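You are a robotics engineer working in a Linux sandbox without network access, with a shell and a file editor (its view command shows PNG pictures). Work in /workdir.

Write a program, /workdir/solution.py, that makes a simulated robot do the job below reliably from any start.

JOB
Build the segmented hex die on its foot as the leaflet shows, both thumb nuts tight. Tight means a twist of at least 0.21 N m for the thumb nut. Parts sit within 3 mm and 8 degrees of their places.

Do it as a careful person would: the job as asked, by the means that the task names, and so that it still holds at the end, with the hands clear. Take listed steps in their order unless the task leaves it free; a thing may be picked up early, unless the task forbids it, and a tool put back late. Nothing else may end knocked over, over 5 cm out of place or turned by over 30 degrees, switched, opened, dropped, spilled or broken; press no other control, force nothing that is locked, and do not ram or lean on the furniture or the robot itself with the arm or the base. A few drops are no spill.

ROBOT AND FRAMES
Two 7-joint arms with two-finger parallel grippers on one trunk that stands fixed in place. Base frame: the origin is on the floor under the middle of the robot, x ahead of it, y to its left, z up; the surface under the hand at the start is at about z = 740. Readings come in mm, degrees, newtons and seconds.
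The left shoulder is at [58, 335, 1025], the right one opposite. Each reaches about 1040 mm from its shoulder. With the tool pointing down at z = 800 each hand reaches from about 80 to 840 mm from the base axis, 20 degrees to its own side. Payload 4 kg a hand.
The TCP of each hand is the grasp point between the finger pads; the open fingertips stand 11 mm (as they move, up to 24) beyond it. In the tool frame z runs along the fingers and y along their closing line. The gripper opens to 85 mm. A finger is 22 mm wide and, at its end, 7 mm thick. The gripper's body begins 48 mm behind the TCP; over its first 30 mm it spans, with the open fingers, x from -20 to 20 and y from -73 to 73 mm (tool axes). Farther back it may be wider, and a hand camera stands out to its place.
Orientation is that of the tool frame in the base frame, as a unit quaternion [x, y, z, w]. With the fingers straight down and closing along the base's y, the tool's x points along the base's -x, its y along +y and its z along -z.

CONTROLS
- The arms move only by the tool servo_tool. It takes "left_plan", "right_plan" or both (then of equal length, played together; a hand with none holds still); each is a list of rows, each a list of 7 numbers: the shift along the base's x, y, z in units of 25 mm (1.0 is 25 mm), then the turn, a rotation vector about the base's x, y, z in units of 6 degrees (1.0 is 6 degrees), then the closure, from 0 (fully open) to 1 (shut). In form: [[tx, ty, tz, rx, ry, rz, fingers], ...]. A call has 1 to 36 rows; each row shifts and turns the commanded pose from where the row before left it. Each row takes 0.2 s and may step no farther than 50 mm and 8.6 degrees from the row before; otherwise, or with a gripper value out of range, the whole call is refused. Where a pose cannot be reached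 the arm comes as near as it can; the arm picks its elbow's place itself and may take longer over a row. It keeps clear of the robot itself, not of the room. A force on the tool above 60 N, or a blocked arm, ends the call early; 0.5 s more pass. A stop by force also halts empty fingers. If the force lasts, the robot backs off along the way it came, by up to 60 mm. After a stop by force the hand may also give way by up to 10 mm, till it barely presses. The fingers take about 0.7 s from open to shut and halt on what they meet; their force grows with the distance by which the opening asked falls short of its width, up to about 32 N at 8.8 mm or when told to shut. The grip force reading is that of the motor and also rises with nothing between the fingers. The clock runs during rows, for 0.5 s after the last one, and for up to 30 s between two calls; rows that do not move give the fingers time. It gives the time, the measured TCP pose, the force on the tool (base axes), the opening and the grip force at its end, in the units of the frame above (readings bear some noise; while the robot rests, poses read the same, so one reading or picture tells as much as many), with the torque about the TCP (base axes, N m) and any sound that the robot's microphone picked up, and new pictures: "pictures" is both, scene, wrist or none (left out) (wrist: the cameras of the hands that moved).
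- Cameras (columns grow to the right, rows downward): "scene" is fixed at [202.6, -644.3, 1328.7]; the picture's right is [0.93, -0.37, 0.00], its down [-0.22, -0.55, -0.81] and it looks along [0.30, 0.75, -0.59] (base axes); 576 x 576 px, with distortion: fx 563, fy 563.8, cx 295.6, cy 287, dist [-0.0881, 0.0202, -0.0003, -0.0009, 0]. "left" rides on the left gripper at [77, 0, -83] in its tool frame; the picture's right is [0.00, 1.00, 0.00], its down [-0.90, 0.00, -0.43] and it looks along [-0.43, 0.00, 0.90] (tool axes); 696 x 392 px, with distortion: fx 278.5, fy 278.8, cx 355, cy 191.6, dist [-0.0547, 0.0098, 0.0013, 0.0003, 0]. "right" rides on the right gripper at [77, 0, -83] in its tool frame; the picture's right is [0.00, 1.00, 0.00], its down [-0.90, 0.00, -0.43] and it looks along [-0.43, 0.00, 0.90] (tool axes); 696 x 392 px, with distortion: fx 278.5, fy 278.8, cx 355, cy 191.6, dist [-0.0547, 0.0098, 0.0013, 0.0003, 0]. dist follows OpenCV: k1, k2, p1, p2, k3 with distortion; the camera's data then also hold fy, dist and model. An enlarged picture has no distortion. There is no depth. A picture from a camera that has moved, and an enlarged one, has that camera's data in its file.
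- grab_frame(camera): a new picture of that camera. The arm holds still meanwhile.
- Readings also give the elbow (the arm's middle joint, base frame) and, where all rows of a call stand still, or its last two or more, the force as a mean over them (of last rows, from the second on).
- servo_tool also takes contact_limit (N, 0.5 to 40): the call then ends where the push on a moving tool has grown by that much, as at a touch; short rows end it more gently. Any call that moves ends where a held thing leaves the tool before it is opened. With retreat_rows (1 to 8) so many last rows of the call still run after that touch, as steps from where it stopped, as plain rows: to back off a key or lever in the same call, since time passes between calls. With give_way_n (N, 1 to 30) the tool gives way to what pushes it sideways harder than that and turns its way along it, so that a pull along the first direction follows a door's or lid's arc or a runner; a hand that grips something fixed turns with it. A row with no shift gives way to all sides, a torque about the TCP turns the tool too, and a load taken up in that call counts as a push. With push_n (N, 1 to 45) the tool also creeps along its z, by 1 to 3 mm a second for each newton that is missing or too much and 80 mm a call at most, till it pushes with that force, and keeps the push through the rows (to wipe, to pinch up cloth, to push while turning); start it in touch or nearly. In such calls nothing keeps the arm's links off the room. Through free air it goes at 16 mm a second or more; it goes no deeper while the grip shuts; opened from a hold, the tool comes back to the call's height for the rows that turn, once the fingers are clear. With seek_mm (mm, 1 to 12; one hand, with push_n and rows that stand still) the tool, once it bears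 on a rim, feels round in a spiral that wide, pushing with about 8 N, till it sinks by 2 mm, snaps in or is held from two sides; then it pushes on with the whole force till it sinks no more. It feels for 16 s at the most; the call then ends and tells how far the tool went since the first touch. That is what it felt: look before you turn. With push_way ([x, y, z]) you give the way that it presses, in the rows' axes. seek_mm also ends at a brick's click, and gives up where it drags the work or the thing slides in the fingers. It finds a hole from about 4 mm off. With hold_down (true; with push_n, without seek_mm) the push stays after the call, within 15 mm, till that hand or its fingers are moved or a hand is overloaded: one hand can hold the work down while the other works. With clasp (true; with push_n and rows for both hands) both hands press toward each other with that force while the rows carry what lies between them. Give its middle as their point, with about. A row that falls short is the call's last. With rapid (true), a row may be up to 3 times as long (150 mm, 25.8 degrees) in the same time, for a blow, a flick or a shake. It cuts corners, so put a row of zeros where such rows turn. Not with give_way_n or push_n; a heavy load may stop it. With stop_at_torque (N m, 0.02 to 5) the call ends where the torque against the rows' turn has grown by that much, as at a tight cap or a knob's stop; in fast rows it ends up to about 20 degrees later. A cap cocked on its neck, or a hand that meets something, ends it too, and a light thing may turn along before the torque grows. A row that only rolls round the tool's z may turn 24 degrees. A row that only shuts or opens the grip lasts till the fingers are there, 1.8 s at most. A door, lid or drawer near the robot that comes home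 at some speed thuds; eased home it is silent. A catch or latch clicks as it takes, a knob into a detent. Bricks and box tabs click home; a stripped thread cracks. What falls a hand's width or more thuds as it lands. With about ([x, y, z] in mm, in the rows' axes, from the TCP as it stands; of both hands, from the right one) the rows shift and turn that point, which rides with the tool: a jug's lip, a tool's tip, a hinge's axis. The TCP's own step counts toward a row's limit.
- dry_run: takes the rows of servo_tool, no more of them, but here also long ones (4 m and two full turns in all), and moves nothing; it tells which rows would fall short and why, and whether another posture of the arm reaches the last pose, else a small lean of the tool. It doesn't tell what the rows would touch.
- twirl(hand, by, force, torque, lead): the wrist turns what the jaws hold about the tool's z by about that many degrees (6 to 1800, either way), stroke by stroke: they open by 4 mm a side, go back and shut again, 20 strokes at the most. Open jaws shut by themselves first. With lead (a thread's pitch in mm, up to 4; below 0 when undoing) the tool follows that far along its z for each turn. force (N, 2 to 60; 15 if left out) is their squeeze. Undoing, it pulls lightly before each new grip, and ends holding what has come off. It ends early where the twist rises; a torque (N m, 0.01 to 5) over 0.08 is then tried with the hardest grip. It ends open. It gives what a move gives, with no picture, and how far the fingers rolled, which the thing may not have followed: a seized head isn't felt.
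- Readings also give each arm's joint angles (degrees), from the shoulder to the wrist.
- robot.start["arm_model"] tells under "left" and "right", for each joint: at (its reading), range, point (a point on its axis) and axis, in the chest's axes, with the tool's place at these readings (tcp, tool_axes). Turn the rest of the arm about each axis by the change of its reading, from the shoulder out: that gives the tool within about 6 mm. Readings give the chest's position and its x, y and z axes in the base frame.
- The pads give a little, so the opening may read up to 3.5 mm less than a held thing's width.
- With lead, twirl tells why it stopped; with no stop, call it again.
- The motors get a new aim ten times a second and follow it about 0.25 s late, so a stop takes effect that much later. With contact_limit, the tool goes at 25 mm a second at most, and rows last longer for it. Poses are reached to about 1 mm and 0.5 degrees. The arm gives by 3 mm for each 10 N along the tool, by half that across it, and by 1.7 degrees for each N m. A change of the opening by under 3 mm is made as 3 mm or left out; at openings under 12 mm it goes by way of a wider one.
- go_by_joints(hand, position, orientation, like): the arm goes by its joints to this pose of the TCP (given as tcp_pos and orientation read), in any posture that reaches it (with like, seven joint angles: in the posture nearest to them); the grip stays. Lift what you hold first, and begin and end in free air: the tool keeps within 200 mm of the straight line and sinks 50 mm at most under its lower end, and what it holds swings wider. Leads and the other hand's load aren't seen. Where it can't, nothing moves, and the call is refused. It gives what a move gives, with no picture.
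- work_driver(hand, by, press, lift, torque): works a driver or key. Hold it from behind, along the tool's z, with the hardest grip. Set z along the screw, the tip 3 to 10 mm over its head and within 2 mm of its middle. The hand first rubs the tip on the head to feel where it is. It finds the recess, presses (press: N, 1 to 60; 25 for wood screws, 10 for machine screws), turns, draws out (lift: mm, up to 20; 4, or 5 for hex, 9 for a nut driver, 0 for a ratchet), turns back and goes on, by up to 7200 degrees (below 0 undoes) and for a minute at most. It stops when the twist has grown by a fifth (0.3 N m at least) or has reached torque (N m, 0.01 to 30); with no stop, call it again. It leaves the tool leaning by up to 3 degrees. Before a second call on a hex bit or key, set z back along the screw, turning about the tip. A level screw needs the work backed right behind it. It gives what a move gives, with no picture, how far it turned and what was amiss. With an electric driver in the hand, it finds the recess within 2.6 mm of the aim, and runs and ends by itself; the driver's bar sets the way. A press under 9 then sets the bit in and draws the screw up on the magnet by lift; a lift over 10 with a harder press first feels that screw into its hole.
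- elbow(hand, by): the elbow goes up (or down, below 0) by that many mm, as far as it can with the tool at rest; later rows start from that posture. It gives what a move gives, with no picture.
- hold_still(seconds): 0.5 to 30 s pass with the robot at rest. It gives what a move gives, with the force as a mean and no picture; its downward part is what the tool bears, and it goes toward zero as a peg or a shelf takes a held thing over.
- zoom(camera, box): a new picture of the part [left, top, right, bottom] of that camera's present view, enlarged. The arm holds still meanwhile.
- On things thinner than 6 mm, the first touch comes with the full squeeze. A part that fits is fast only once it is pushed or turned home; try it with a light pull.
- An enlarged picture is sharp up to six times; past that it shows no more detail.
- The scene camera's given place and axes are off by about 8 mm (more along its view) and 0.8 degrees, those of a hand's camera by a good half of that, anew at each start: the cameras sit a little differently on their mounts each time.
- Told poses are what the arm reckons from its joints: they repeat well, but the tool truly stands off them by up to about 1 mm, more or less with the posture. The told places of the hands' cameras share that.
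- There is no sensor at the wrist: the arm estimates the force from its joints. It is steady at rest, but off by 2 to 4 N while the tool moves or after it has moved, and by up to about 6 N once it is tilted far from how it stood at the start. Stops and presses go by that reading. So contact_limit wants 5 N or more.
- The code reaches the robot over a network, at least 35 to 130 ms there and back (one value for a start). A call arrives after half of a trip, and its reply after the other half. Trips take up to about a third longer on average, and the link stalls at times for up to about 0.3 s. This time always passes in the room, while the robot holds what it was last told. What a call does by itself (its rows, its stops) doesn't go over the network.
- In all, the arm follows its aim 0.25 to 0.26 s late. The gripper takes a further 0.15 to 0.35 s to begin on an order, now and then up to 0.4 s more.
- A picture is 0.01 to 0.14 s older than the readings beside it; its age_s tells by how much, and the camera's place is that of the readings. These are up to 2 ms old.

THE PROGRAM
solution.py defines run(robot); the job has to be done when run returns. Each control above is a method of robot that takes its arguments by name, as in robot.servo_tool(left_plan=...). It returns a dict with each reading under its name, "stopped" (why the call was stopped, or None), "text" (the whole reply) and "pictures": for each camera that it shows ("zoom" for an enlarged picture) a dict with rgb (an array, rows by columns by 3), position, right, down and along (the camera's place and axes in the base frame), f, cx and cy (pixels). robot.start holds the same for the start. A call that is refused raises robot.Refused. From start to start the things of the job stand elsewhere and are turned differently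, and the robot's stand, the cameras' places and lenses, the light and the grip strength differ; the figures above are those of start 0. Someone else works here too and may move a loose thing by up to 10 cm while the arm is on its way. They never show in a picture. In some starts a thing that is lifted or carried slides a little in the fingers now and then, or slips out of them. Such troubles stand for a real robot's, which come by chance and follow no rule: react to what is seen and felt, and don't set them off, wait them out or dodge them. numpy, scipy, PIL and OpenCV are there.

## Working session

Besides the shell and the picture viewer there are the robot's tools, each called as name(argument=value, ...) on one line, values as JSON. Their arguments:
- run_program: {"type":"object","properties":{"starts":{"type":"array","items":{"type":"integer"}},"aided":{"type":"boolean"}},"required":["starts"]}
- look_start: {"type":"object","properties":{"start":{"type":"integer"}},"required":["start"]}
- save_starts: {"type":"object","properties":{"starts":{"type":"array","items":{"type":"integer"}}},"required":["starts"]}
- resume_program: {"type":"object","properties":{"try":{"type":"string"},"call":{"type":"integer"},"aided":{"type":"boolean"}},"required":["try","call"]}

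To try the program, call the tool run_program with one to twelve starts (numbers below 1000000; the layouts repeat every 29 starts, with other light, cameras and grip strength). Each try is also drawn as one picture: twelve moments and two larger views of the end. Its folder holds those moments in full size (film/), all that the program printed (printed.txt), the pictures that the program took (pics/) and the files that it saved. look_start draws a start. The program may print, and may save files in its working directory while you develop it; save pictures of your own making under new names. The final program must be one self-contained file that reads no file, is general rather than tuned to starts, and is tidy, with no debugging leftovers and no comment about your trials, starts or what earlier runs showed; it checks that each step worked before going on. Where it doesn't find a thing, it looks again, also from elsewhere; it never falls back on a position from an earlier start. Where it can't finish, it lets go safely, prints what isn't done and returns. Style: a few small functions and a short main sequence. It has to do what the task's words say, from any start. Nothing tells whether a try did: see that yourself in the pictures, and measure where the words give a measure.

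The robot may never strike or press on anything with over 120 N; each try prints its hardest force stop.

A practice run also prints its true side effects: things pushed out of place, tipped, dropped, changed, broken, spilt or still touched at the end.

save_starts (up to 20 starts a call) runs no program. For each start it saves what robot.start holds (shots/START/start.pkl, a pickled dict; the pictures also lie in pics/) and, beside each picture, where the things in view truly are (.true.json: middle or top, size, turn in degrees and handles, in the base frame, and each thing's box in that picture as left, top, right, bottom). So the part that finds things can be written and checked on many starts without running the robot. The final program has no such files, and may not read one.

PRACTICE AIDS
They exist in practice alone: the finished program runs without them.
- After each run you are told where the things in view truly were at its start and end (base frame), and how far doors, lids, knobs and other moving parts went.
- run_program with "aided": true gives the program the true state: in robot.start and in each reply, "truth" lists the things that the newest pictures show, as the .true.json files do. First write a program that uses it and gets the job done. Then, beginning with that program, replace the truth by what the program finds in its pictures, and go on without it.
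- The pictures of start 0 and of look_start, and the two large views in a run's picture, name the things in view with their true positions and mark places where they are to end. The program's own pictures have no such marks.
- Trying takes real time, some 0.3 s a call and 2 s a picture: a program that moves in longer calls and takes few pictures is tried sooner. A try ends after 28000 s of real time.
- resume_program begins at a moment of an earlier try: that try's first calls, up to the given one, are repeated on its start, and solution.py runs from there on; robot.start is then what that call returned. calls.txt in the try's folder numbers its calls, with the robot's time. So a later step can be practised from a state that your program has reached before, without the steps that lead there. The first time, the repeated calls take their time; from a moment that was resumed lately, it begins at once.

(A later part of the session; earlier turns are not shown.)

```bash
cd /workdir && cat src/a_geom.py src/b_parts.py src/bb_parts.py
```

```text
import collections
import contextlib
import copy
import functools
import itertools

import cv2
import numpy as np
from scipy.optimize import least_squares
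from scipy.spatial import ConvexHull
from scipy.spatial.transform import Rotation

# ---------------------------------------------------------------- geometry

X, Y, Z = np.eye(3)


def unit(v):
    v = np.asarray(v, float)
    return v / np.maximum(np.linalg.norm(v, axis=-1, keepdims=True), 1e-9)


def turn(axis, degrees):
    """Rotation matrix about an axis."""
    return cv2.Rodrigues(unit(axis) * np.radians(degrees))[0]


def rotvec(matrix):
    """Rotation vector of a matrix, in degrees."""
    return Rotation.from_matrix(matrix).as_rotvec(degrees=True)


def pose(position=(0, 0, 0), rotation=np.eye(3)):
    T = np.eye(4)
    T[:3, :3], T[:3, 3] = rotation, position
    return T


def twist(v):
    """Small motion from a shift (mm) and a rotation vector (radians)."""
    return pose(v[:3], cv2.Rodrigues(np.array(v[3:6], float))[0])


def inverse(T):
    return pose(-T[:3, :3].T @ T[:3, 3], T[:3, :3].T)


def moved(T, points):
    return np.asarray(points, float) @ T[:3, :3].T + T[:3, 3]


def shifted(T, shift):
    return pose(T[:3, 3] + shift, T[:3, :3])


def angle_between(a, b):
    return np.degrees(np.arccos(np.clip(unit(a) @ unit(b), -1, 1)))


def apart(A, B):
    """The distance and the angle between two poses."""
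    return np.linalg.norm(A[:3, 3] - B[:3, 3]), np.linalg.norm(rotvec(A[:3, :3] @ B[:3, :3].T))


def aligning(a, b):
    """The smallest rotation that takes direction a to direction b."""
    axis = np.cross(a, b)
    if np.linalg.norm(axis) < 1e-6:
        axis = np.cross(a, [0.3, 0.9, 0.1])
    return turn(axis, angle_between(a, b))


RIDGE, VALLEY, SMOOTH = range(3)


class Loft:
    """A convex outline swept through a profile of (offset, height) pairs.

    The profile runs with the material on its left. `sides` holds (direction in degrees, distance)
    of the outline's sides; without it the outline is a point, and the loft is a turned shape.
    """

    def __init__(self, profile, sides=None, at=(0, 0), hollow=False):
        self.profile, self.at, self.hollow = np.array(profile, float), np.array(at, float), hollow
        self.round = sides is None
        count = int(np.clip(self.profile[:, 0].max() * 3, 24, 60)) // 4 * 4
        sides = np.array([(360 * i / count, 0) for i in range(count)] if self.round else sides, float)
        self.normals = np.c_[np.cos(np.radians(sides[:, 0])), np.sin(np.radians(sides[:, 0]))]
        self.distances = sides[:, 1]

    def corners(self, offset, height):
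        pairs = np.stack([self.normals, np.roll(self.normals, 1, 0)], 1)
        if self.round:
            flat = unit(pairs.sum(1)) * offset * (1 + 3.3 / len(pairs) ** 2)
        else:
            reach = np.c_[self.distances, np.roll(self.distances, 1)] + offset
            flat = np.linalg.solve(pairs, reach[..., None])[..., 0]
        return np.c_[flat + self.at, np.full(len(flat), height)]

    def edges(self):
        """Rows of (start, end, first face normal, second face normal, kind, ring)."""
        runs = np.diff(self.profile, axis=0)
        faces = [np.c_[self.normals * dz, np.full(len(self.normals), -ds)] for ds, dz in unit(runs)]
        rings = [self.corners(*vertex) for vertex in self.profile]
        rows = []
        for k in range(1, len(runs)):
            bend = runs[k - 1, 0] * runs[k, 1] - runs[k - 1, 1] * runs[k, 0]
            rows += zip(rings[k], np.roll(rings[k], -1, 0), faces[k - 1], faces[k],
                        itertools.repeat(RIDGE if bend > 0 else VALLEY), itertools.repeat(k))
        for k in np.flatnonzero(runs[:, 1] > 2.5):
            before = np.roll(faces[k], 1, 0)
            kinds = np.where((faces[k] * before).sum(1) > 0.93, SMOOTH, RIDGE)
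            rows += zip(rings[k], rings[k + 1], faces[k], before, kinds, itertools.repeat(-k))
        return rows

    def contains(self, points):
        flat = points[..., :2] - self.at
        if self.round:
            offset = np.hypot(flat[..., 0], flat[..., 1])
        else:
            offset = (flat @ self.normals.T - self.distances).max(-1)
        inside = np.zeros(offset.shape, bool)
        for (s0, z0), (s1, z1) in zip(self.profile, self.profile[1:]):
            if z0 != z1:
                share = (points[..., 2] - z0) / (z1 - z0)
                inside ^= (share >= 0) & (share < 1) & (offset < s0 + share * (s1 - s0))
        return inside


class Shape:
    """A solid made of lofts, with points along its edges."""

    def __init__(self, *lofts, spacing=1.5):
        self.lofts = lofts
        rows = []
        for n, loft in enumerate(lofts):
            for start, end, first, second, kind, ring in loft.edges():
                length = np.linalg.norm(end - start)
                count = max(1, round(length / spacing))
                rows += [(start + (end - start) * (i + 0.5) / count, unit(end - start), first, second, kind,
                          length / count, n * 100 + ring) for i in range(count)]
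        (self.points, self.tangents, self.first, self.second, self.kinds,
         self.lengths, self.rings) = map(np.array, zip(*rows))
        self.radius, self.sketches = np.linalg.norm(self.points, axis=1).max(), {}

    def contains(self, points):
        inside = np.zeros(points.shape[:-1], bool)
        for loft in self.lofts:
            inside = inside & ~loft.contains(points) if loft.hollow else inside | loft.contains(points)
        return inside

    def hides(self, points, eye):
        """Which of the points, given in the shape's frame, it hides from the eye."""
        rays = unit(eye - points)
        near = np.linalg.norm(np.cross(points, rays), axis=1) < self.radius
        hidden = np.zeros(len(points), bool)
        steps = np.cumsum(np.linspace(0.7, 5, 34))[:, None, None]
        hidden[near] = self.contains(points[near] + steps * rays[near]).any(0)
        return hidden

    def visible(self, eye):
        """Indices of the edge points that show from the eye, given in the shape's frame."""
        rays = unit(eye - self.points)
        a, b = (rays * self.first).sum(1), (rays * self.second).sum(1)
        shown = np.select([self.kinds == RIDGE, self.kinds == VALLEY], [np.maximum(a, b) > 0.03, np.minimum(a, b) > 0.03],
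                          a * b < 0)
        index = np.flatnonzero(shown)
        lifted = self.points[index] + 0.25 * unit(self.first[index] + self.second[index])
        return index[~self.hides(lifted, eye)]

    def sketch(self, eye):
        """A thinned set of the edge points that show from about that side."""
        key = tuple(np.round(unit(eye) * 9))
        if key not in self.sketches:
            index = self.visible(unit(key) * 400)
            cells = np.round(np.c_[self.points[index] / 4, np.abs(self.tangents[index]) * 1.4])
            self.sketches[key] = index[np.unique(cells, axis=0, return_index=True)[1]]
        return self.sketches[key]


# ---------------------------------------------------------------- the kit

def hexagon(apothem):
    return [(60 * i, apothem) for i in range(6)]


def rectangle(half_length, half_width):
    return [(0, half_length), (90, half_width), (180, half_length), (270, half_width)]


def prism(sides, low, high, chamfer, at=(0, 0)):
    c = chamfer
    return Loft([(-c - 1, low), (-c, low), (0, low + c), (0, high - c), (-c, high), (-c - 1, high)], sides, at)


def tube(inner, outer, half, inner_chamfer, outer_chamfer):
    a, b, middle = inner_chamfer, outer_chamfer, (inner + outer) / 2
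    return Loft([(middle, -half), (outer - b, -half), (outer, b - half), (outer, half - b), (outer - b, half),
                 (inner + a, half), (inner, half - a), (inner, a - half), (inner + a, -half), (middle, -half)])


def bore(radius, half, x=0):
    return Loft([(radius + 2, half), (radius + 1, half), (radius, half - 1), (radius, 1 - half),
                 (radius + 1, -half), (radius + 2, -half)], at=(x, 0), hollow=True)


def stud(x):
    return Loft([(9, 0), (7, 0), (7, 36.5), (6.5, 37), (4, 37), (4, 58.1), (3, 60), (0, 60)], at=(x, 0))


STUD_X, STUD_TOP = 50, 60
BOARD_Z, TABLE_Z = -24, -36
BOARD_HALF = np.array([290, 130])
SEGMENT_RADIUS = 17.15

FOOT = Shape(prism(rectangle(66, 40), BOARD_Z, 0, 0.6),
             Loft([(27, 0), (25.5, 0), (24.35, -1.15), (24.35, -8), (0, -8)], hollow=True),
             Loft([(2, -8), (0, -8), (0, -1.15), (-1.15, 0), (-3, 0)], hexagon(10.17)),
             stud(-STUD_X), stud(STUD_X), spacing=2.5)
SEGMENT = Shape(prism([(a, 23.81 - SEGMENT_RADIUS * np.cos(np.radians(a))) for a in range(-25, 26, 10)]
                      + [(120, 8.465), (180, 6.8), (240, 8.465)], -18, 18, 0.9))
RING = Shape(tube(24.45, 29.5, 13, 1.4, 0.6))
BAR = Shape(prism(hexagon(10), -30, 30, 1.45))
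WASHER = Shape(tube(12.2, 23.4, 4.5, 1, 0.6))
PLATE = Shape(prism(rectangle(63, 22), -4.5, 4.5, 0.6), bore(12.45, 4.5), bore(4.65, 4.5, -STUD_X),
              bore(4.65, 4.5, STUD_X), spacing=2.5)
NUT = Shape(Loft([(6, -8), (7.4, -8), (8, -7.4), (8, -2), (13.1, -2), (13.7, -1.3), (13.7, 7.3), (13.1, 8),
                  (4.9, 8), (4.3, 7.4), (4.3, -7.4), (4.9, -8), (6, -8)]))
LEAFLET_HALF, LEAFLET_LEAN = np.array([148.5, 210]), 30
LEAFLET = Shape(prism(rectangle(*LEAFLET_HALF), -1, 0, 0.2), spacing=6)


class Part:
    """A kind of thing.

    stances: the ways it rests, as (its own direction that points down, the range of yaw that looks different).
    folds, flips: its symmetry about its axis, and whether it is the same upside down.
    pinches: the turns about its axis at which the jaws can hold it; the first suits building it in.
    tips: how high over its middle the fingertips may be for that, the best first.
    entry: how high over the foot the things stand that it is lowered over or between.
    fall: how high over its seat it may be let go.
    """

    def __init__(self, name, shape, stances, count=1, folds=1, flips=True, pinches=(0,), tips=(), entry=28, fall=0):
        self.name, self.shape, self.count, self.pinches, self.tips = name, shape, count, pinches, tips
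        self.round, self.flips, self.entry, self.fall = folds > 6, flips, entry, fall
        self.spins = [pose(rotation=turn(Z, 360 * k / folds)) for k in range(folds)]
        self.planes = ConvexHull(shape.points).equations
        outside = np.flatnonzero(~self.encloses(shape.points, 0.3))
        outside = outside[np.unique(np.round(shape.points[outside] / 3), axis=0, return_index=True)[1]]
        self.hull, self.normals = shape.points[outside], (shape.first + shape.second)[outside]
        self.half = shape.points[:, 2].max()
        step = np.clip(230 / shape.radius, 2, 20)
        self.rests = [[turn(Z, yaw) @ aligning(down, -Z)
                       for yaw in np.linspace(-span / 2, span / 2, max(1, round(span / step)), endpoint=False)]
                      for down, span in stances]

    def encloses(self, points, depth=1):
        return (points @ self.planes[:, :3].T + self.planes[:, 3]).max(1) < -depth

    def alike(self, T):
        """The poses that look the same as this one."""
        if self.round and abs(T[2, 2]) < 0.995:
            T = T @ pose(rotation=turn(Z, np.degrees(np.arctan2(T[2, 1], T[2, 0]))))
        ends = [T, T @ pose(rotation=turn(X, 180))] if self.flips else [T]
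        return [end @ spin for end in ends for spin in self.spins]


def tipped(degrees):
    return turn(Y, degrees) @ -Z


P_FOOT = Part("foot", FOOT, [(-Z, 180)])
P_LEAFLET = Part("leaflet", LEAFLET, [(tipped(90 - LEAFLET_LEAN), 40)])
P_SEGMENT = Part("segment", SEGMENT, [(-Z, 360), (X, 180), (-X, 180), (turn(Z, 120) @ X, 360)], count=6,
                 pinches=(90, 0, 60, 120), tips=(13.8,), fall=4.5)
P_RING = Part("stress ring", RING, [(-Z, 0), (tipped(20), 360), (X, 180)], folds=24, tips=(-3, 3))
P_BAR = Part("hex bar", BAR, [(-Z, 60), (X, 180)], folds=6, pinches=(30, 0), tips=(8, 18))
P_WASHER = Part("washer", WASHER, [(-Z, 0), (tipped(25), 360), (X, 180)], folds=24, tips=(-2.8, -0.5),
                entry=STUD_TOP)
P_PLATE = Part("clamp plate", PLATE, [(-Z, 180)], folds=2, tips=(-2.8,), entry=STUD_TOP)
P_NUT = Part("thumb nut", NUT, [(-Z, 0), (Z, 0), (tipped(24), 360), (tipped(50), 360), (X, 360)], count=2,
             folds=24, flips=False, tips=(-2.5, 0.5), entry=STUD_TOP, fall=9)
PARTS = P_SEGMENT, P_RING, P_BAR, P_WASHER, P_PLATE, P_NUT

# The leaflet's order, with each place in the foot's frame.
PLACES = [(P_SEGMENT, pose(rotation=turn(Z, 60 * k)) @ pose([SEGMENT_RADIUS + 0.15, 0, 10])) for k in (0, 2, 4, 1, 3, 5)] + [
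    (P_RING, pose([0, 0, 13])), (P_BAR, pose([0, 0, 30])), (P_WASHER, pose([0, 0, 32.5])),
    (P_PLATE, pose([0, 0, 41.5])), (P_NUT, pose([-STUD_X, 0, 54])), (P_NUT, pose([STUD_X, 0, 54]))]
```

```bash
cd /workdir && cat src/c_see.py src/d_bench.py
```

```text
# ---------------------------------------------------------------- seeing

CAMERA_AXES = np.array([Y, unit([-0.9023, 0, -0.431]), unit([-0.431, 0, 0.9023])]).T
NOMINAL_MOUNT = pose([77, 0, -83], CAMERA_AXES)
DIRECTIONS, BORDER = 12, 60


class View:
    """An undistorted picture with the pose of the tool that took it."""

    def __init__(self, picture, tool, mount, gap):
        self.rgb, self.tool, self.mount, self.gap = picture["rgb"], tool, mount, gap
        self.focal, self.centre = picture["f"], np.array([picture["cx"], picture["cy"]])
        self.size, self.camera = np.array(self.rgb.shape[1::-1]), tool @ mount
        self.eye, self.back = self.camera[:3, 3], inverse(self.camera)
        self.image = cv2.GaussianBlur(np.log(self.rgb.astype(np.float32) + 22), (0, 0), 0.8)
        steps = np.linalg.norm(self.image[::3, 2::3][:, :200] - self.image[::3, :-2:3][:, :200], axis=2) / 2
        self.faint = max(0.012, 2.5 * float(np.median(steps)))
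        self.maps = self.shrink = None

    def from_tool(self):
        """The same picture, with the tool's frame in place of the base frame."""
        view = copy.copy(self)
        view.tool, view.camera, view.eye, view.back = pose(), self.mount, self.mount[:3, 3], inverse(self.mount)
        return view

    def project(self, points):
        seen = moved(self.back, points)
        return seen[..., :2] / np.maximum(seen[..., 2:], 1) * self.focal + self.centre

    def covers(self, pixels, margin=3):
        return ((pixels > margin) & (pixels < self.size - margin)).all(-1)

    def scale(self, point):
        """Pixels to the millimetre at a point."""
        return self.focal / max(moved(self.back, point)[2], 1)

    def map_edges(self, point):
        """Maps, for each direction, how much an edge near each cell stands out; cells are 0.7 mm at the point."""
        if self.maps is not None:
            return
        self.shrink = min(1, 1.4 / self.scale(point))
        image = cv2.resize(self.image, None, fx=self.shrink, fy=self.shrink, interpolation=cv2.INTER_AREA)
        dx, dy = cv2.Sobel(image, -1, 1, 0, scale=1 / 8), cv2.Sobel(image, -1, 0, 1, scale=1 / 8)
        slopes = [np.linalg.norm(dx * float(np.cos(a)) + dy * float(np.sin(a)), axis=2)
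                  for a in np.arange(DIRECTIONS) * np.pi / DIRECTIONS]
        free = np.ones(image.shape[:2], np.float32)
        for box in finger_boxes(self.gap):
            corners = self.project(moved(self.tool, list(itertools.product(*box.T)))) * self.shrink
            cv2.fillConvexPoly(free, cv2.convexHull(corners.astype(np.int32)), 0)
        free, maps = cv2.erode(free, np.ones((7, 7))), []
        for across, along in zip(slopes, np.roll(slopes, DIRECTIONS // 2, 0)):
            strength = np.maximum(across - 1.5 * along - 0.012, 0)
            near = cv2.GaussianBlur(cv2.dilate(strength / (strength + 0.03), np.ones((3, 3))), (0, 0), 1)
            salience = (near - 0.12 - 0.7 * cv2.blur(near, (25, 25))) * free
            maps.append(np.pad(np.rint(salience * 127).astype(np.int8), BORDER))
        self.maps = np.array(maps)

    def cells(self, pixels):
        """Flat indices of pixels in one of the edge maps."""
        cells = np.rint((pixels + 0.5) * self.shrink - 0.5).astype(np.int32) + BORDER
        return cells[..., 1] * self.maps.shape[2] + cells[..., 0]

    def shown(self, shape, T, others=()):
        """Indices of the shape's edge points that neither it, the others nor the fingers hide."""
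        index = shape.visible(moved(inverse(T), self.eye))
        points = moved(T, shape.points[index])
        keep = self.covers(self.project(points))
        keep &= ~behind_fingers(moved(inverse(self.tool), points), self.mount[:3, 3], self.gap)
        for other, place in others:
            back = inverse(place)
            keep[keep] = ~other.hides(moved(back, points[keep]), moved(back, self.eye))
        return index[keep]

    def probe(self, shape, T, index, reach):
        """Where the edge points fall, their normals, and the edges met along them within `reach` pixels."""
        points = moved(T, shape.points[index])
        pixels = self.project(points)
        run = (self.project(points + 0.1 * shape.tangents[index] @ T[:3, :3].T) - pixels) * 10
        along = unit(run)
        normals = along[:, ::-1] * [-1, 1]
        steps = np.arange(-np.ceil(reach) - 3, np.ceil(reach) + 3.5)
        lanes = []
        for side in (-2, 0, 2):
            grid = ((pixels + side * along)[:, None] + normals[:, None] * steps[:, None]).astype(np.float32)
            lanes.append(cv2.remap(self.image, grid, None, cv2.INTER_LINEAR, borderMode=cv2.BORDER_REPLICATE))
        profile = sum(lanes) / 3
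        slope = np.linalg.norm(profile[:, 2:] - profile[:, :-2], axis=2) / 2
        sideways = np.linalg.norm(lanes[2] - lanes[0], axis=2)[:, 2:-2] / 4
        before, peak, after = slope[:, :-2], slope[:, 1:-1], slope[:, 2:]
        offsets = steps[2:-2] + np.clip(0.5 * (before - after) / np.minimum(before - 2 * peak + after, -1e-9), -.5, .5)
        strength = np.where((peak >= before) & (peak > after), np.maximum(peak - 1.5 * sideways - self.faint / 2, 0), 0)
        lengths = shape.lengths[index] * np.linalg.norm(run, axis=1) / self.scale(T[:3, 3])
        return points, normals, offsets, strength / (strength + self.faint), lengths


def finger_boxes(gap):
    """Corner pairs of boxes that hold the fingers and their links, in the tool's frame."""
    g, t = gap / 2, tip_reach(gap)
    one = np.array([[[-11, g, t - 38], [11, g + 7.3, t]],
                    [[-10, g, t - 45], [10, g + 14, t - 6]],
                    [[-19, g - 1, t - 58], [19, g + 15, t - 36]],
                    [[-14, g, t - 58], [14, g + 34, t - 42]],
                    [[-19, min(g, 20), t - 74], [19, min(g + 46, 76), t - 58]]])
    other = one * [1, -1, 1]
    return np.concatenate([one, np.stack([other.min(1), other.max(1)], 1)])


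def tip_reach(gap):
    """How far the fingertips stand beyond the TCP at an opening."""
    return np.sqrt(57.5 ** 2 - (gap / 2 - 5.7) ** 2) - 33.3


def behind_fingers(points, eye, gap):
    boxes = finger_boxes(gap) + np.array([[-0.4], [0.4]])
    rays = points - eye
    shares = (boxes[:, :, None] - eye) / np.where(np.abs(rays) < 1e-6, 1e-6, rays)
    enter, leave = shares.min(1).max(-1), shares.max(1).min(-1)
    return ((enter < leave) & (enter < 1)).any(0)


def sweep(shape, rotation, centres, views):
    """The edge evidence for the shape, turned so, at each of some places that lie close together."""
    middle, total = centres.mean(0), np.zeros(len(centres))
    for view in views:
        index = shape.sketch((view.eye - middle) @ rotation)
        points = middle + shape.points[index] @ rotation.T
        pixels = view.project(points)
        keep = view.covers(pixels, -BORDER / 3 / view.shrink)
        run = view.project(points[keep] + shape.tangents[index[keep]] @ rotation.T) - pixels[keep]
        direction = np.rint(np.arctan2(run[:, 0], -run[:, 1]) / np.pi * DIRECTIONS).astype(np.int32) % DIRECTIONS
        cells = direction * view.maps[0].size + view.cells(pixels[keep]) - view.cells(view.project(middle))
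        evidence = view.maps.take(cells[:, None] + view.cells(view.project(centres)), mode="clip")
        lengths = np.linalg.norm(run, axis=1) / view.scale(middle)
        total += lengths.astype(np.float32) @ evidence.astype(np.float32) / 127
    return total


def edge_rows(view, shape, T, index, blur):
    """Least-squares rows that draw the shape's edges to the picture's: points, directions, gaps, weights."""
    scale = view.scale(T[:3, 3])
    width = max(blur * scale, 0.8)
    points, normals, offsets, evidence, lengths = view.probe(shape, T, index, 2.5 * width)
    pull = evidence * np.exp(-0.5 * (offsets / width) ** 2)
    total = pull.sum(1) + 1e-9
    seen = moved(view.back, points)
    directions = np.c_[normals, -(normals * seen[:, :2]).sum(1) / seen[:, 2]] * (view.focal / seen[:, 2:] / scale)
    weights = lengths * total / (total + 0.25) * (scale / width) ** 2 * 0.25
    return points, directions @ view.camera[:3, :3].T, (pull * offsets).sum(1) / total / scale, weights


def support(shape, T, views, others=()):
    """How well the pictures bear a pose out: (evidence in mm of edge, share of the edges that are there)."""
    found = expected = 0
    for view in views:
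        index = view.shown(shape, T, others)
        if len(index):
            width = max(0.2 * view.scale(T[:3, 3]), 0.9)
            _, _, offsets, evidence, lengths = view.probe(shape, T, index, 2.5 * width)
            found += lengths @ (evidence * np.exp(-0.5 * (offsets / width) ** 2)).max(1)
            expected += lengths.sum()
    return found - 0.25 * expected, found / max(expected, 30)


def fit(shape, T, views, slack, blurs, others=(), anchor=None):
    """Moves a pose till the shape's edges lie on those in the pictures.

    `slack` tells how far it may stray from the anchor, along and about the base axes (mm, degrees).
    """
    anchor = T if anchor is None else anchor
    stiffness = np.diag(1 / np.r_[slack[:3], np.radians(slack[3:])] ** 2)
    damping = np.diag([1, 1, 1, 300, 300, 300]) * 0.02
    for step, blur in enumerate(blurs):
        if step % 3 == 0:
            shown = [(view, view.shown(shape, T, others)) for view in views]
        strayed = np.r_[T[:3, 3] - anchor[:3, 3], cv2.Rodrigues(T[:3, :3] @ anchor[:3, :3].T)[0][:, 0]]
        normal, push = stiffness + damping / blur ** 2, -stiffness @ strayed
        for view, index in shown:
            if len(index):
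                points, directions, gaps, weights = edge_rows(view, shape, T, index, blur)
                rows = np.c_[directions, np.cross(points - T[:3, 3], directions)]
                normal, push = normal + rows.T * weights @ rows, push + rows.T * weights @ gaps
        change = np.linalg.solve(normal, push)
        T = pose(T[:3, 3] + change[:3], cv2.Rodrigues(change[3:])[0] @ T[:3, :3])
    return T


COARSE, FINE = (2, 1.5, 1.2, 0.9, 0.7, 0.5, 0.35, 0.25, 0.2), (0.4, 0.3, 0.25, 0.2, 0.15, 0.15)


def polish(shape, T, views, slack, others=(), anchor=None):
    """A fine fit, begun from several sides, since every chamfer shows two edges."""
    anchor = T if anchor is None else anchor
    best = fit(shape, T, views, slack, FINE, others, anchor)
    score = support(shape, best, views, others)
    axes = views[0].camera[:3, :3]
    ray = unit(best[:3, 3] - views[0].camera[:3, 3])
    for shift in (*(sign * 0.8 * axes[:, k] for k in (0, 1) for sign in (1, -1)), 2 * ray, -2 * ray):
        trial = fit(shape, shifted(best, shift), views, slack, FINE, others, anchor)
        trial_score = support(shape, trial, views, others)
        if trial_score[0] > score[0]:
            best, score = trial, trial_score
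    return best, score


# ---------------------------------------------------------------- what lies where

MAP_CORNER, MAP_SIZE = np.array([-100, -1000]), (1300, 2000)
FIXTURES = [(0, 0, *BOARD_HALF, BOARD_Z), (-240, 88, 5, 29, -16), (-160, 88, 5, 29, -16),
            (0, 0, 46, 49, -16), (0, 0, 74, 24, -16), (0, 0, 66, 40, 0)]
AROUND = np.array([[1, 1, 0], [-1, 1, 0], [-1, -1, 0], [1, -1, 0]])
PATCH = 72
LOOSE = np.array([4, 4, 2, 8, 8, 12.0])


class Thing:
    def __init__(self, part, place, evidence=0.0, share=0.0):
        self.part, self.pose, self.evidence, self.share = part, place, evidence, share

    @property
    def centre(self):
        return self.pose[:3, 3]

    @property
    def hull(self):
        return moved(self.pose, self.part.hull)

    def overlaps(self, other):
        if np.linalg.norm(self.centre - other.centre) > self.part.shape.radius + other.part.shape.radius:
            return False
        return any(b.part.encloses(moved(inverse(b.pose), a.centre + (a.hull - a.centre) * scale)).any()
                   for a, b in ((self, other), (other, self)) for scale in (0.2, 0.5, 0.8))


def paint(heights, points):
    """Raises a height map, within the points' outline, to the highest of them."""
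    cells = np.rint((points[:, :2] - MAP_CORNER) * 8).astype(np.int32)[:, ::-1]
    low, high = np.maximum(cells.min(0) // 8, 0), cells.max(0) // 8 + 2
    window = heights[low[1]:high[1], low[0]:high[0]]
    if window.size:
        outline = cv2.convexHull((cells - low * 8).astype(np.int32))
        inside = cv2.fillConvexPoly(np.zeros(window.shape, np.uint8), outline, 1, shift=3) > 0
        window[inside] = np.maximum(window[inside], points[:, 2].max())


def map_cells(points):
    return np.rint(points[..., :2]).astype(np.int32) @ np.array([MAP_SIZE[1], 1], np.int32)


def height_at(heights, points):
    return heights.take(map_cells(points[..., :2] - MAP_CORNER), mode="clip")


def widened(heights, margin):
    return cv2.dilate(heights, np.ones((2 * margin + 1, 2 * margin + 1)))


def settled(floor, part, rotation, places):
    """The centres at which a part, turned so, rests on a height map over these places."""
    points = part.hull @ rotation.T
    points = points[(points[:, 2] < points[:, 2].min() + 26) & (part.normals @ rotation[2] < 0)]
    under = floor.take(map_cells(places[:, :2] - MAP_CORNER) + map_cells(points)[:, None], mode="clip")
    return np.c_[places[:, :2], (under - points[:, 2:].astype(np.float32)).max(0)]


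def best_views(views, point, count=3):
    """The views that hold a point farthest inside their frames."""
    margins = [np.minimum(view.project(point), view.size - view.project(point)).min() / view.scale(point)
               for view in views]
    return [views[k] for k in np.argsort(margins)[::-1][:count] if margins[k] > 0]


def guesses(floor, parts, views, centre, patches, choose=best_views):
    """Coarse poses at which parts may lie, within some square patches about a centre; the likeliest first."""
    found, cells = [], np.arange(1.5, PATCH, 3) - PATCH / 2
    grid = np.dstack(np.meshgrid(cells, cells, [0])).reshape(-1, 3)
    for view in views:
        view.map_edges(centre)
    for i, j in itertools.product(*(np.arange(count) - (count - 1) / 2 for count in patches)):
        middle = centre + [PATCH * i, PATCH * j, 0]
        near = choose(views, middle)
        for part in parts if near else ():
            for rotations in part.rests:
                centres = [settled(floor, part, rotation, grid + middle) for rotation in rotations]
                scores = np.array([sweep(part.shape, *rest, near) for rest in zip(rotations, centres)]) / len(near)
                best = scores.max(0).reshape(len(cells), -1)
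                for k in np.flatnonzero((best == widened(best, 3)) & (best > 7)):
                    n = scores[:, k].argmax()
                    found.append(Thing(part, pose(centres[n][k], rotations[n]), scores[n, k]))
    return sorted(found, key=lambda thing: -thing.evidence)


def locate(part, height, views, centre, patches, slack):
    """The best fit of a large thing that stands at about a given height."""
    floor, found = np.full(MAP_SIZE, height, np.float32), [Thing(part, None)]
    for guess in guesses(floor, [part], views, centre, patches, lambda views, _: views)[:4]:
        place = fit(part.shape, guess.pose, views, np.array(slack), (4, 4, 3, 2.5) + COARSE)
        found.append(Thing(part, place, *support(part.shape, place, views)))
    return max(found, key=lambda thing: thing.evidence)


class Bench:
    """The foot on its board, the leaflet, the loose parts, those built in, and one that has not quite got there."""

    def __init__(self, foot):
        self.foot, self.leaflet, self.loose, self.built = foot, None, [], {}
        self.astray, self.tightened = None, set()
        self.ground = np.full(MAP_SIZE, foot[2, 3] + TABLE_Z, np.float32)
        for x, y, half_x, half_y, top in FIXTURES:
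            paint(self.ground, moved(foot, AROUND * [half_x, half_y, 0] + [x, y, top]))
        self.fixed = self.ground.copy()
        for x in (-STUD_X, STUD_X):
            paint(self.fixed, moved(foot, stud(x).corners(7, 37)))
            paint(self.fixed, moved(foot, stud(x).corners(4.5, STUD_TOP)))

    def stand_leaflet(self, panel):
        """Takes the leaflet, and the room behind its front, as an obstacle."""
        self.leaflet = panel
        for x in np.arange(-LEAFLET_HALF[0], LEAFLET_HALF[0], 2):
            edge = moved(panel, [[x, LEAFLET_HALF[1] + 3, 1], [x, -LEAFLET_HALF[1] - 3, 1]])
            paint(self.fixed, np.r_[edge, edge - 200 * unit(panel[:3, 2] * [1, 1, 0])])

    def place(self, step):
        return self.foot @ PLACES[step][1]

    def steps_left(self):
        return [step for step in range(len(PLACES)) if step not in self.built]

    def wanted(self, part):
        return part.count - sum(thing.part is part for thing in self.built.values())

    def likely(self, part):
        """The best-seen loose things of a kind, as many as are still wanted."""
        things = sorted((thing for thing in self.loose if thing.part is part), key=lambda thing: -thing.evidence)
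        return things[:self.wanted(part)]

    def forget(self, thing):
        self.loose = [other for other in self.loose if other is not thing]
        self.astray = None if thing is self.astray else self.astray

    def obstacles(self, but=None):
        heights = self.fixed.copy()
        for thing in itertools.chain(self.built.values(), [self.astray], *map(self.likely, PARTS)):
            if thing and thing is not but:
                paint(heights, thing.hull)
        return heights

    def hiders(self, but=None):
        return [(FOOT, self.foot)] + [(thing.part.shape, thing.pose) for thing in self.built.values()
                                      if thing is not but]

    def has_room(self, thing):
        """Whether a pose keeps out of the board, the foot, the leaflet and what is built."""
        core = thing.centre + (thing.hull - thing.centre) * 0.7
        over_pocket = np.linalg.norm((core - self.foot[:3, 3])[:, :2], axis=1) < 24
        return ((core[:, 2] + 2 + 8 * over_pocket > height_at(self.ground, core)).all()
                and height_at(self.fixed, thing.centre) == height_at(self.ground, thing.centre)
                and not any(map(thing.overlaps, self.built.values())))

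    def refined(self, thing, views):
        shape, views = thing.part.shape, best_views(views, thing.centre)
        others = self.hiders() if np.linalg.norm(thing.centre - self.foot[:3, 3]) < 150 else ()
        place = fit(shape, thing.pose, views, LOOSE, COARSE[1:], others)
        evidence, share = support(shape, place, views, others)
        return Thing(thing.part, self.levelled(thing.part, place), evidence / max(len(views), 2), share)

    def levelled(self, part, place):
        """A pose made plumb or level if it nearly is, and then kept out of the ground."""
        axis = place[:3, 2]
        for straight in (Z * np.sign(axis[2]), axis * [1, 1, 0]):
            if angle_between(axis, straight) < 4:
                place = pose(place[:3, 3], aligning(axis, straight) @ place[:3, :3])
                sunk = height_at(self.ground, place[:3, 3]) - moved(place, part.hull)[:, 2].min()
                return shifted(place, sunk * Z) if -1.5 < sunk < 2.5 else place
        return place

    def identify(self, views, centre, patches):
        """Finds the loose parts within some patches about a centre, in place of those known there."""
        floor = self.ground.copy()
        for thing in self.built.values():
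            paint(floor, thing.hull)
        parts = [part for part in PARTS if self.wanted(part)]
        trials = [guess for guess in guesses(-widened(-floor, 2), parts, views, centre, patches)
                  if guess.evidence > 0.4 * guess.part.shape.radius and self.has_room(guess)]

        def within(thing, margin):
            return (np.abs(thing.centre - centre)[:2] < np.array(patches) * PATCH / 2 + margin).all()

        trials += [thing for thing in self.loose if within(thing, 25)]
        found = []
        for thing in sorted((self.refined(trial, views) for trial in trials), key=lambda trial: -trial.evidence):
            if thing.share > 0.42 and self.has_room(thing) and not any(map(thing.overlaps, found)):
                found.append(thing)
        self.loose = found + [thing for thing in self.loose
                              if not within(thing, 0) and not any(map(thing.overlaps, found))]
        return found
```

```bash
cd /workdir && cat src/e_hand.py src/f_plan.py
```

```text
# ---------------------------------------------------------------- the arms

UPPER_ARM, FOREARM, WRIST = 420.8, 314.3, 309.5
DOWN = np.diag([-1.0, 1.0, -1.0])
TOOL_AT_ZERO = np.diag([-1.0, -1.0, 1.0])
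FULL_GAP, EMPTY_GAP = 85, 4


class Trouble(Exception):
    """A step did not go as meant."""


class Lost(Trouble):
    """A part is nowhere to be found."""


class Hand:
    def __init__(self, robot, side):
        self.robot, self.side, self.sign = robot, side, 1 if side == "left" else -1
        model = robot.start["arm_model"][side]
        self.chest = pose(robot.start["chest position"], np.array(robot.start["chest axes"]).T)
        self.shoulder = np.array(model["point"][1])
        self.limits = np.array(model["range"])
        self.signs = np.array([-self.sign, 1, self.sign, 1, self.sign, 1, self.sign])
        self.mount, self.bias, self.closure = NOMINAL_MOUNT, np.zeros(3), 0.0
        self.lens, self.load, self.other, self.offsets = robot.start["pictures"][side], None, None, []
        self.read(robot.start)
        self.aim = self.pose

    def read(self, reply):
        self.reply, key = reply, self.side + "_"
        self.pose = pose(self.bias + reply[key + "tcp_pos"], Rotation.from_quat(reply[key + "orientation"]).as_matrix())
        self.gap, self.joints = reply[key + "finger_gap"], np.array(reply[key + "joint angles"])

    def call(self, control, goal, **arguments):
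        """Runs a control that should bring the tool to a goal; tells why it was stopped, if it was."""
        try:
            self.read(getattr(self.robot, control)(**arguments))
        except self.robot.Refused as refusal:
            return f"refused, {refusal}"
        stopped = self.reply["stopped"] or ("out of reach" if "out of reach" in self.reply["text"] else None)
        self.aim = self.pose if stopped else goal
        if self.load and self.gap < EMPTY_GAP:
            name, self.load = self.load.part.name, None
            raise Trouble(f"the {name} has left the fingers")
        return stopped

    def chain(self, joints):
        """The tool's pose, the elbow and the wrist at these joint angles."""
        q = joints * self.signs
        upper = turn(Z, q[0]) @ turn(Y, q[1])
        lower = upper @ turn(Z, q[2]) @ turn(Y, q[3])
        tool = lower @ turn(Z, q[4]) @ turn(Y, q[5]) @ turn(Z, q[6]) @ TOOL_AT_ZERO
        elbow = self.shoulder + UPPER_ARM * upper[:, 2]
        wrist = elbow + FOREARM * lower[:, 2]
        return self.chest @ pose(wrist + WRIST * tool[:, 2], tool), *moved(self.chest, [elbow, wrist])

    def posture(self, T, swivels=(15, 0, 30, -15, 45, -30, 60)):
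        """The easiest joint angles that reach a pose and their strain, or None and infinity."""
        T = inverse(self.chest) @ T
        span = T[:3, 3] - WRIST * T[:3, 2] - self.shoulder
        length, axis = np.linalg.norm(span), unit(span)
        best, least = None, np.inf
        if not 270 < length < UPPER_ARM + FOREARM - 8:
            return best, least
        along = (length ** 2 + UPPER_ARM ** 2 - FOREARM ** 2) / (2 * length)
        for swivel in swivels:
            out = turn(axis, -self.sign * swivel) @ unit(Z - axis * axis[2])
            elbow = axis * along + out * np.sqrt(UPPER_ARM ** 2 - along ** 2)
            q, frame = [], np.eye(3)
            for limb in (elbow, span - elbow, T[:3, 2]):
                x, y, z = frame.T @ unit(limb)
                q += [np.degrees(np.arctan2(y, x)), np.degrees(np.arccos(np.clip(z, -1, 1)))]
                frame = frame @ turn(Z, q[-2]) @ turn(Y, q[-1])
            roll = frame.T @ T[:3, :3] @ TOOL_AT_ZERO
            joints = np.r_[q, np.degrees(np.arctan2(roll[1, 0], roll[0, 0]))] * self.signs
            room = np.minimum(joints - self.limits[:, 0], self.limits[:, 1] - joints).min()
            strain = abs(swivel - 15) / 60 + max(0, 25 - room) / 8 + max(0, 25 - q[5]) / 8
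            if room > 7 and strain < least:
                best, least = joints, strain
        return best, least

    def line(self, T, step=25, **options):
        """Moves straight to a pose; tells why it was stopped, if it was."""
        shift, rotation = T[:3, 3] - self.aim[:3, 3], rotvec(T[:3, :3] @ self.aim[:3, :3].T)
        count = int(np.clip(np.ceil(max(np.linalg.norm(shift) / step, np.linalg.norm(rotation) / 7)), 1, 36))
        row = [*map(float, shift / count / 25), *map(float, rotation / count / 6), self.closure]
        return self.call("servo_tool", T, **{self.side + "_plan": [row] * count}, **options)

    def move(self, T, step=25):
        """Moves straight through free air."""
        stopped = self.line(T, step)
        if stopped:
            raise Trouble(f"the {self.side} hand was stopped: {stopped}")

    def feel(self, T, limit=6, step=2):
        """Moves gently toward a pose, till it meets something; tells how far it fell short."""
        way = unit(T[:3, 3] - self.aim[:3, 3])
        if "row's line" in (self.line(T, step, contact_limit=limit) or ""):
            self.aim = shifted(T, way * (way @ (self.pose[:3, 3] - T[:3, 3])))
        return apart(T, self.pose)[0]

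    def roll(self, degrees, sink=0, **options):
        """Turns the tool about its own z and moves along it; tells why it was stopped, if it was."""
        count, axis = int(np.ceil(abs(degrees) / 24)), self.aim[:3, 2]
        row = [*map(float, axis * sink / count / 25), *map(float, axis * degrees / count / 6), self.closure]
        return self.call("servo_tool", self.aim @ pose(sink * Z, turn(Z, degrees)),
                         **{self.side + "_plan": [row] * count}, **options)

    def jump(self, T, joints):
        """Goes to a pose by the joints; tells whether the arm found a way."""
        stopped = self.call("go_by_joints", T, hand=self.side, position=(T[:3, 3] - self.bias).tolist(),
                            orientation=Rotation.from_matrix(T[:3, :3]).as_quat().tolist(), like=joints.tolist())
        if stopped and not stopped.startswith("refused"):
            raise Trouble(f"the {self.side} arm was stopped: {stopped}")
        return not stopped

    def jaws(self, gap):
        closure = float(np.clip(1 - gap / FULL_GAP, 0, 1))
        if closure != self.closure:
            self.closure = closure
            self.line(self.aim)

    def outline(self):
        """Points all over the hand and what it holds, in the tool's frame."""
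        points = tool_points(round(self.gap))
        return np.r_[points, self.load.hull] if self.load else points

    def view(self, point, span):
        """An enlarged picture about a point, `span` mm high there."""
        lens, seen = self.lens, moved(inverse(self.pose @ self.mount), point)
        size = np.array(lens["rgb"].shape[1::-1])
        half = size / 2 * np.clip(lens["f"] * span / seen[2] / size[1], 1 / 6, 1)
        middle = np.clip(seen[:2] / seen[2] * lens["f"] + [lens["cx"], lens["cy"]], half, size - half)
        box = np.round(np.r_[middle - half, middle + half]).astype(int).tolist()
        picture = self.robot.zoom(camera=self.side, box=box)["pictures"]["zoom"]
        axes = np.array([picture["right"], picture["down"], picture["along"]]).T
        rotation = Rotation.from_matrix(axes @ CAMERA_AXES.T).as_matrix()
        told = self.bias + picture["position"] - rotation @ NOMINAL_MOUNT[:3, 3]
        self.offsets.append(self.pose[:3, 3] - told)
        return View(picture, pose(told + np.mean(self.offsets[:8], 0), rotation), self.mount, self.gap)


def upright_tool(position, yaw):
    return pose(position, turn(Z, yaw) @ DOWN)


# ---------------------------------------------------------------- planning grips

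BODY = np.array([[[-20, -76, -95], [20, 76, -48]], [[-43, -43, -260], [43, 43, -82]],
                 [[-57, -18, -123], [-31, 18, -83]], [[30, -24, -125], [101, 24, -82]],
                 [[30, -46, -166], [82, 46, -145]], [[-50, -50, -360], [50, 50, -260]]])
PAD_HALF, PAD_LENGTH = 11, 37
SPARE_GAP = 8


def box_points(box, spacing):
    axes = [np.linspace(low, high, int(np.ceil((high - low) / spacing)) + 1) for low, high in box.T]
    points = np.stack(np.meshgrid(*axes), -1).reshape(-1, 3)
    return points[((points == box[0]) | (points == box[1])).any(1)]


@functools.lru_cache(None)
def tool_points(gap):
    """Points all over the hand, in the tool's frame."""
    fingers = [box_points(box, 4 if k % 5 < 2 else 9) for k, box in enumerate(finger_boxes(gap))]
    return np.concatenate(fingers + [box_points(box + [[-3], [3]], 14) for box in BODY])


def clearance(heights, T, points):
    """How far the points, moved by a pose, stay over a height map."""
    points = moved(T, points)
    return (points[:, 2] - height_at(heights, points)).min()


def way_out(tool):
    """The steepest direction in which open jaws leave what lies between them."""
    return unit(Z - tool[:3, 1] * tool[2, 1])


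@functools.lru_cache(None)
def pinch(part, azimuth):
    """The width of a part between the jaws, the points that they touch on either side, and their middle."""
    closing = turn(Z, azimuth) @ Y
    shape, sides, extremes = part.shape, [], []
    for way in (closing, -closing):
        short = (shape.points @ way).max() - shape.points @ way
        facing = np.maximum(shape.first @ way, shape.second @ way) > 0.96
        sides.append(shape.points[(short < 0.35) | facing & (short < 1.6) & (not part.round)])
        extremes.append(shape.points[short < 0.35].mean(0))
    return round(float(np.ptp(shape.points @ closing)), 1), sides, sum(extremes) / 2 * [1, 1, 0]


def grip(part, azimuth, pitch, height, depth):
    """The tool's pose in a part's frame, its tips `depth` beyond the point at `height` on the line of touch."""
    width, _, middle = pinch(part, azimuth)
    rotation = turn(Z, azimuth) @ turn(Y, pitch) @ DOWN
    return pose(middle + [0, 0, height] + rotation[:, 2] * (depth - tip_reach(width)), rotation)


def weakness(part, azimuth, G):
    """How poorly the pads hold a part: by how little they overlap it, and how far off its middle."""
    width, sides, _ = pinch(part, azimuth)
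    worst = 0
    for side in sides:
        points = moved(inverse(G), side)
        behind = tip_reach(width) - points[:, 2]
        margins = np.minimum(PAD_HALF - np.abs(points[:, 0]), np.minimum(behind, PAD_LENGTH - behind))
        held = side[margins > 0]
        if len(held) < 3 or margins.max() < 1.2:
            return np.inf
        span = np.ptp(held, axis=0).max()
        worst = max(worst, 3 / min(margins.max(), 5) + 8 / np.clip(span, 1, 16) + abs(held[:, 2].mean()) / 25)
    return worst


def room_to_take(heights, tool, width):
    """How far the hand stays over the obstacles as it comes in open and shuts."""
    open_points = tool_points(width + SPARE_GAP)
    return min(clearance(heights, tool, tool_points(width)), clearance(heights, tool, open_points),
               clearance(heights, shifted(tool, 12 * way_out(tool)), open_points))


def tilt_of(tool):
    return angle_between(tool[:3, 2], -Z)


class Move:
    """A way to take a thing: its pose, the tool's pose in its frame, and how it may be set down on the way."""

    def __init__(self, cost, T, G, width, downs=(), floor=False):
        self.cost, self.T, self.G, self.width, self.downs, self.floor = cost, T, G, width, downs, floor
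        self.hand = self.joints = None


def building_grips(thing, heights):
    """The grips from which a thing can be built in straight away."""
    part, moves = thing.part, []
    for T, (rank, tip) in itertools.product(part.alike(thing.pose), enumerate(part.tips)):
        for azimuth in (part.pinches[0], part.pinches[0] + 180)[:1 + len(part.spins) % 2]:
            G, width = grip(part, azimuth, 0, tip, 0), pinch(part, azimuth)[0]
            if tilt_of(T @ G) < 40 and room_to_take(heights, T @ G, width) > 0.8:
                moves.append(Move(rank + 2 * abs((T @ G)[2, 1]), T, G, width))
    return moves


def turning_grips(thing, heights):
    """The grips from which a thing can be set down upright or, failing that, nearer to it or somewhere else."""
    part, moves = thing.part, []
    for T, azimuth in itertools.product(part.alike(thing.pose)[::1 + part.round], part.pinches):
        lying = -T[2, :3]
        landings = [(0, -Z), (2, turn(Z, azimuth) @ X), (2, turn(Z, azimuth) @ -X)] if T[2, 2] < -0.5 else [(0, -Z)]
        closing = T[:3, :3] @ turn(Z, azimuth) @ Y
        if abs(closing[2]) > 0.2 or part.flips and T[2, 2] < -0.5:
            continue
        T = pose(T[:3, 3], aligning(closing, closing * [1, 1, 0]) @ T[:3, :3])
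        for azimuth, pitch in itertools.product((azimuth, azimuth + 180)[:1 + len(part.spins) % 2], range(-180, 180, 5)):
            if tilt_of(T @ grip(part, azimuth, pitch, 0, 0)) > 50:
                continue
            width = pinch(part, azimuth)[0]
            for height, depth in itertools.product(np.linspace(-part.half, part.half, 3 if part.round else 9), (9, 5)):
                tool = T @ grip(part, azimuth, pitch, height, depth)
                lift = max(0, 0.5 - room_to_take(heights, tool, width))
                G = inverse(T) @ shifted(tool, lift * Z)
                cost = weakness(part, azimuth, G) + tilt_of(tool) / 100
                for extra, down in landings + [(4, lying)] if cost < np.inf else ():
                    landed = landing_pose(part, down) @ G
                    room = moved(landed, tool_points(width))[:, 2].min()
                    if room > 1.5 and tilt_of(landed) < 76:
                        moves.append(Move(cost + extra + tilt_of(landed) / 100 + 1 / room, T, G, width, (down, lying),
                                          room_to_take(heights, shifted(tool, lift * Z), width) < 0.6 and weakness(part, azimuth, G) > 1.9))
                        break
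    return sorted(moves, key=lambda move: move.cost)


def landing_pose(part, down):
    """A part's pose on a floor through the origin, with one of its own directions pointing down."""
    rotation = aligning(down, -Z)
    return pose([0, 0, -(part.shape.points @ rotation[2]).min()], rotation)


def room_over(heights, level):
    """A map of the distance to the nearest thing that is higher than a level."""
    return cv2.distanceTransform((heights < level).astype(np.uint8), cv2.DIST_L2, 5)


def free_spots(bench, heights, radius):
    """Places on the board with this much room around them."""
    spots = moved(bench.foot, list(itertools.product(range(-260, 261, 20), range(-108, 109, 18), [BOARD_Z])))
    return spots[height_at(room_over(heights, spots[0, 2] + 1), spots) > radius]


def plan_landing(bench, heights, hand, part, G, down, start, fall=4):
    """The tool's pose for setting a held part down on the board, from `fall` over it at the most, or None."""
    landed, options = landing_pose(part, down) @ G, []
    points = tool_points(round(np.ptp(moved(inverse(G), part.hull)[:, 1])) + SPARE_GAP)
    short = max(0, 1.5 - moved(landed, points)[:, 2].min())
    if short > fall:
        return None
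    spots = free_spots(bench, heights, part.shape.radius + 22)
    for spot in spots[np.argsort(np.linalg.norm(spots - hand.chain(start)[0][:3, 3], axis=1))]:
        for yaw in range(0, 360, 30):
            tool = pose(spot + short * Z, turn(Z, yaw)) @ landed
            if clearance(heights, tool, points) > 1:
                joints, strain = hand.posture(tool)
                if joints is not None and hand.posture(shifted(tool, [0, 0, 70]))[0] is not None:
                    options.append((strain + np.abs(joints - start).sum() / 200, len(options), tool))
        if len(options) > 60:
            break
    return min(options)[2] if options else None


def build_poses(part, place, G):
    """The tool's poses for building a part in, where the fingers keep off the studs."""
    tools = [place @ spin @ G for spin in part.spins]
    if part in (P_RING, P_WASHER):
        tools = [tool for tool in tools if abs(tool[:3, 1] @ place[:3, 0]) < 0.6]
    return tools


def plan_move(bench, hands, thing, place):
    """The easiest way to take a thing toward its place with one of the hands, or None."""
    heights, options = widened(bench.obstacles(but=thing), 2), []

    def reached(moves):
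        for move, (rank, hand) in itertools.product(moves, enumerate(hands)):
            tool = move.T @ move.G
            joints, strain = hand.posture(tool)
            if joints is not None and hand.posture(shifted(tool, 60 * way_out(tool)))[0] is not None:
                move = copy.copy(move)
                move.hand, move.joints = hand, joints
                move.cost += rank + strain + np.abs(joints - hand.joints).sum() / 600
                yield move

    ends = {}
    for move in reached(building_grips(thing, heights)):
        key = move.hand, move.G.tobytes()
        if key not in ends:
            ends[key] = [move.hand.posture(tool) for tool in build_poses(thing.part, place, move.G)]
        move.cost += min(strain + (np.abs(joints - move.joints).sum() / 400 if strain < np.inf else 0)
                         for joints, strain in ends[key])
        if move.cost < np.inf:
            options.append(move)
    if options:
        return min(options, key=lambda move: move.cost)
    for move in sorted(itertools.islice(reached(turning_grips(thing, heights)), 80), key=lambda move: move.cost)[::4]:
        if plan_landing(bench, heights, move.hand, thing.part, move.G, move.downs[0], move.joints) is not None:
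            move.cost += 10
            return move
    return None
```

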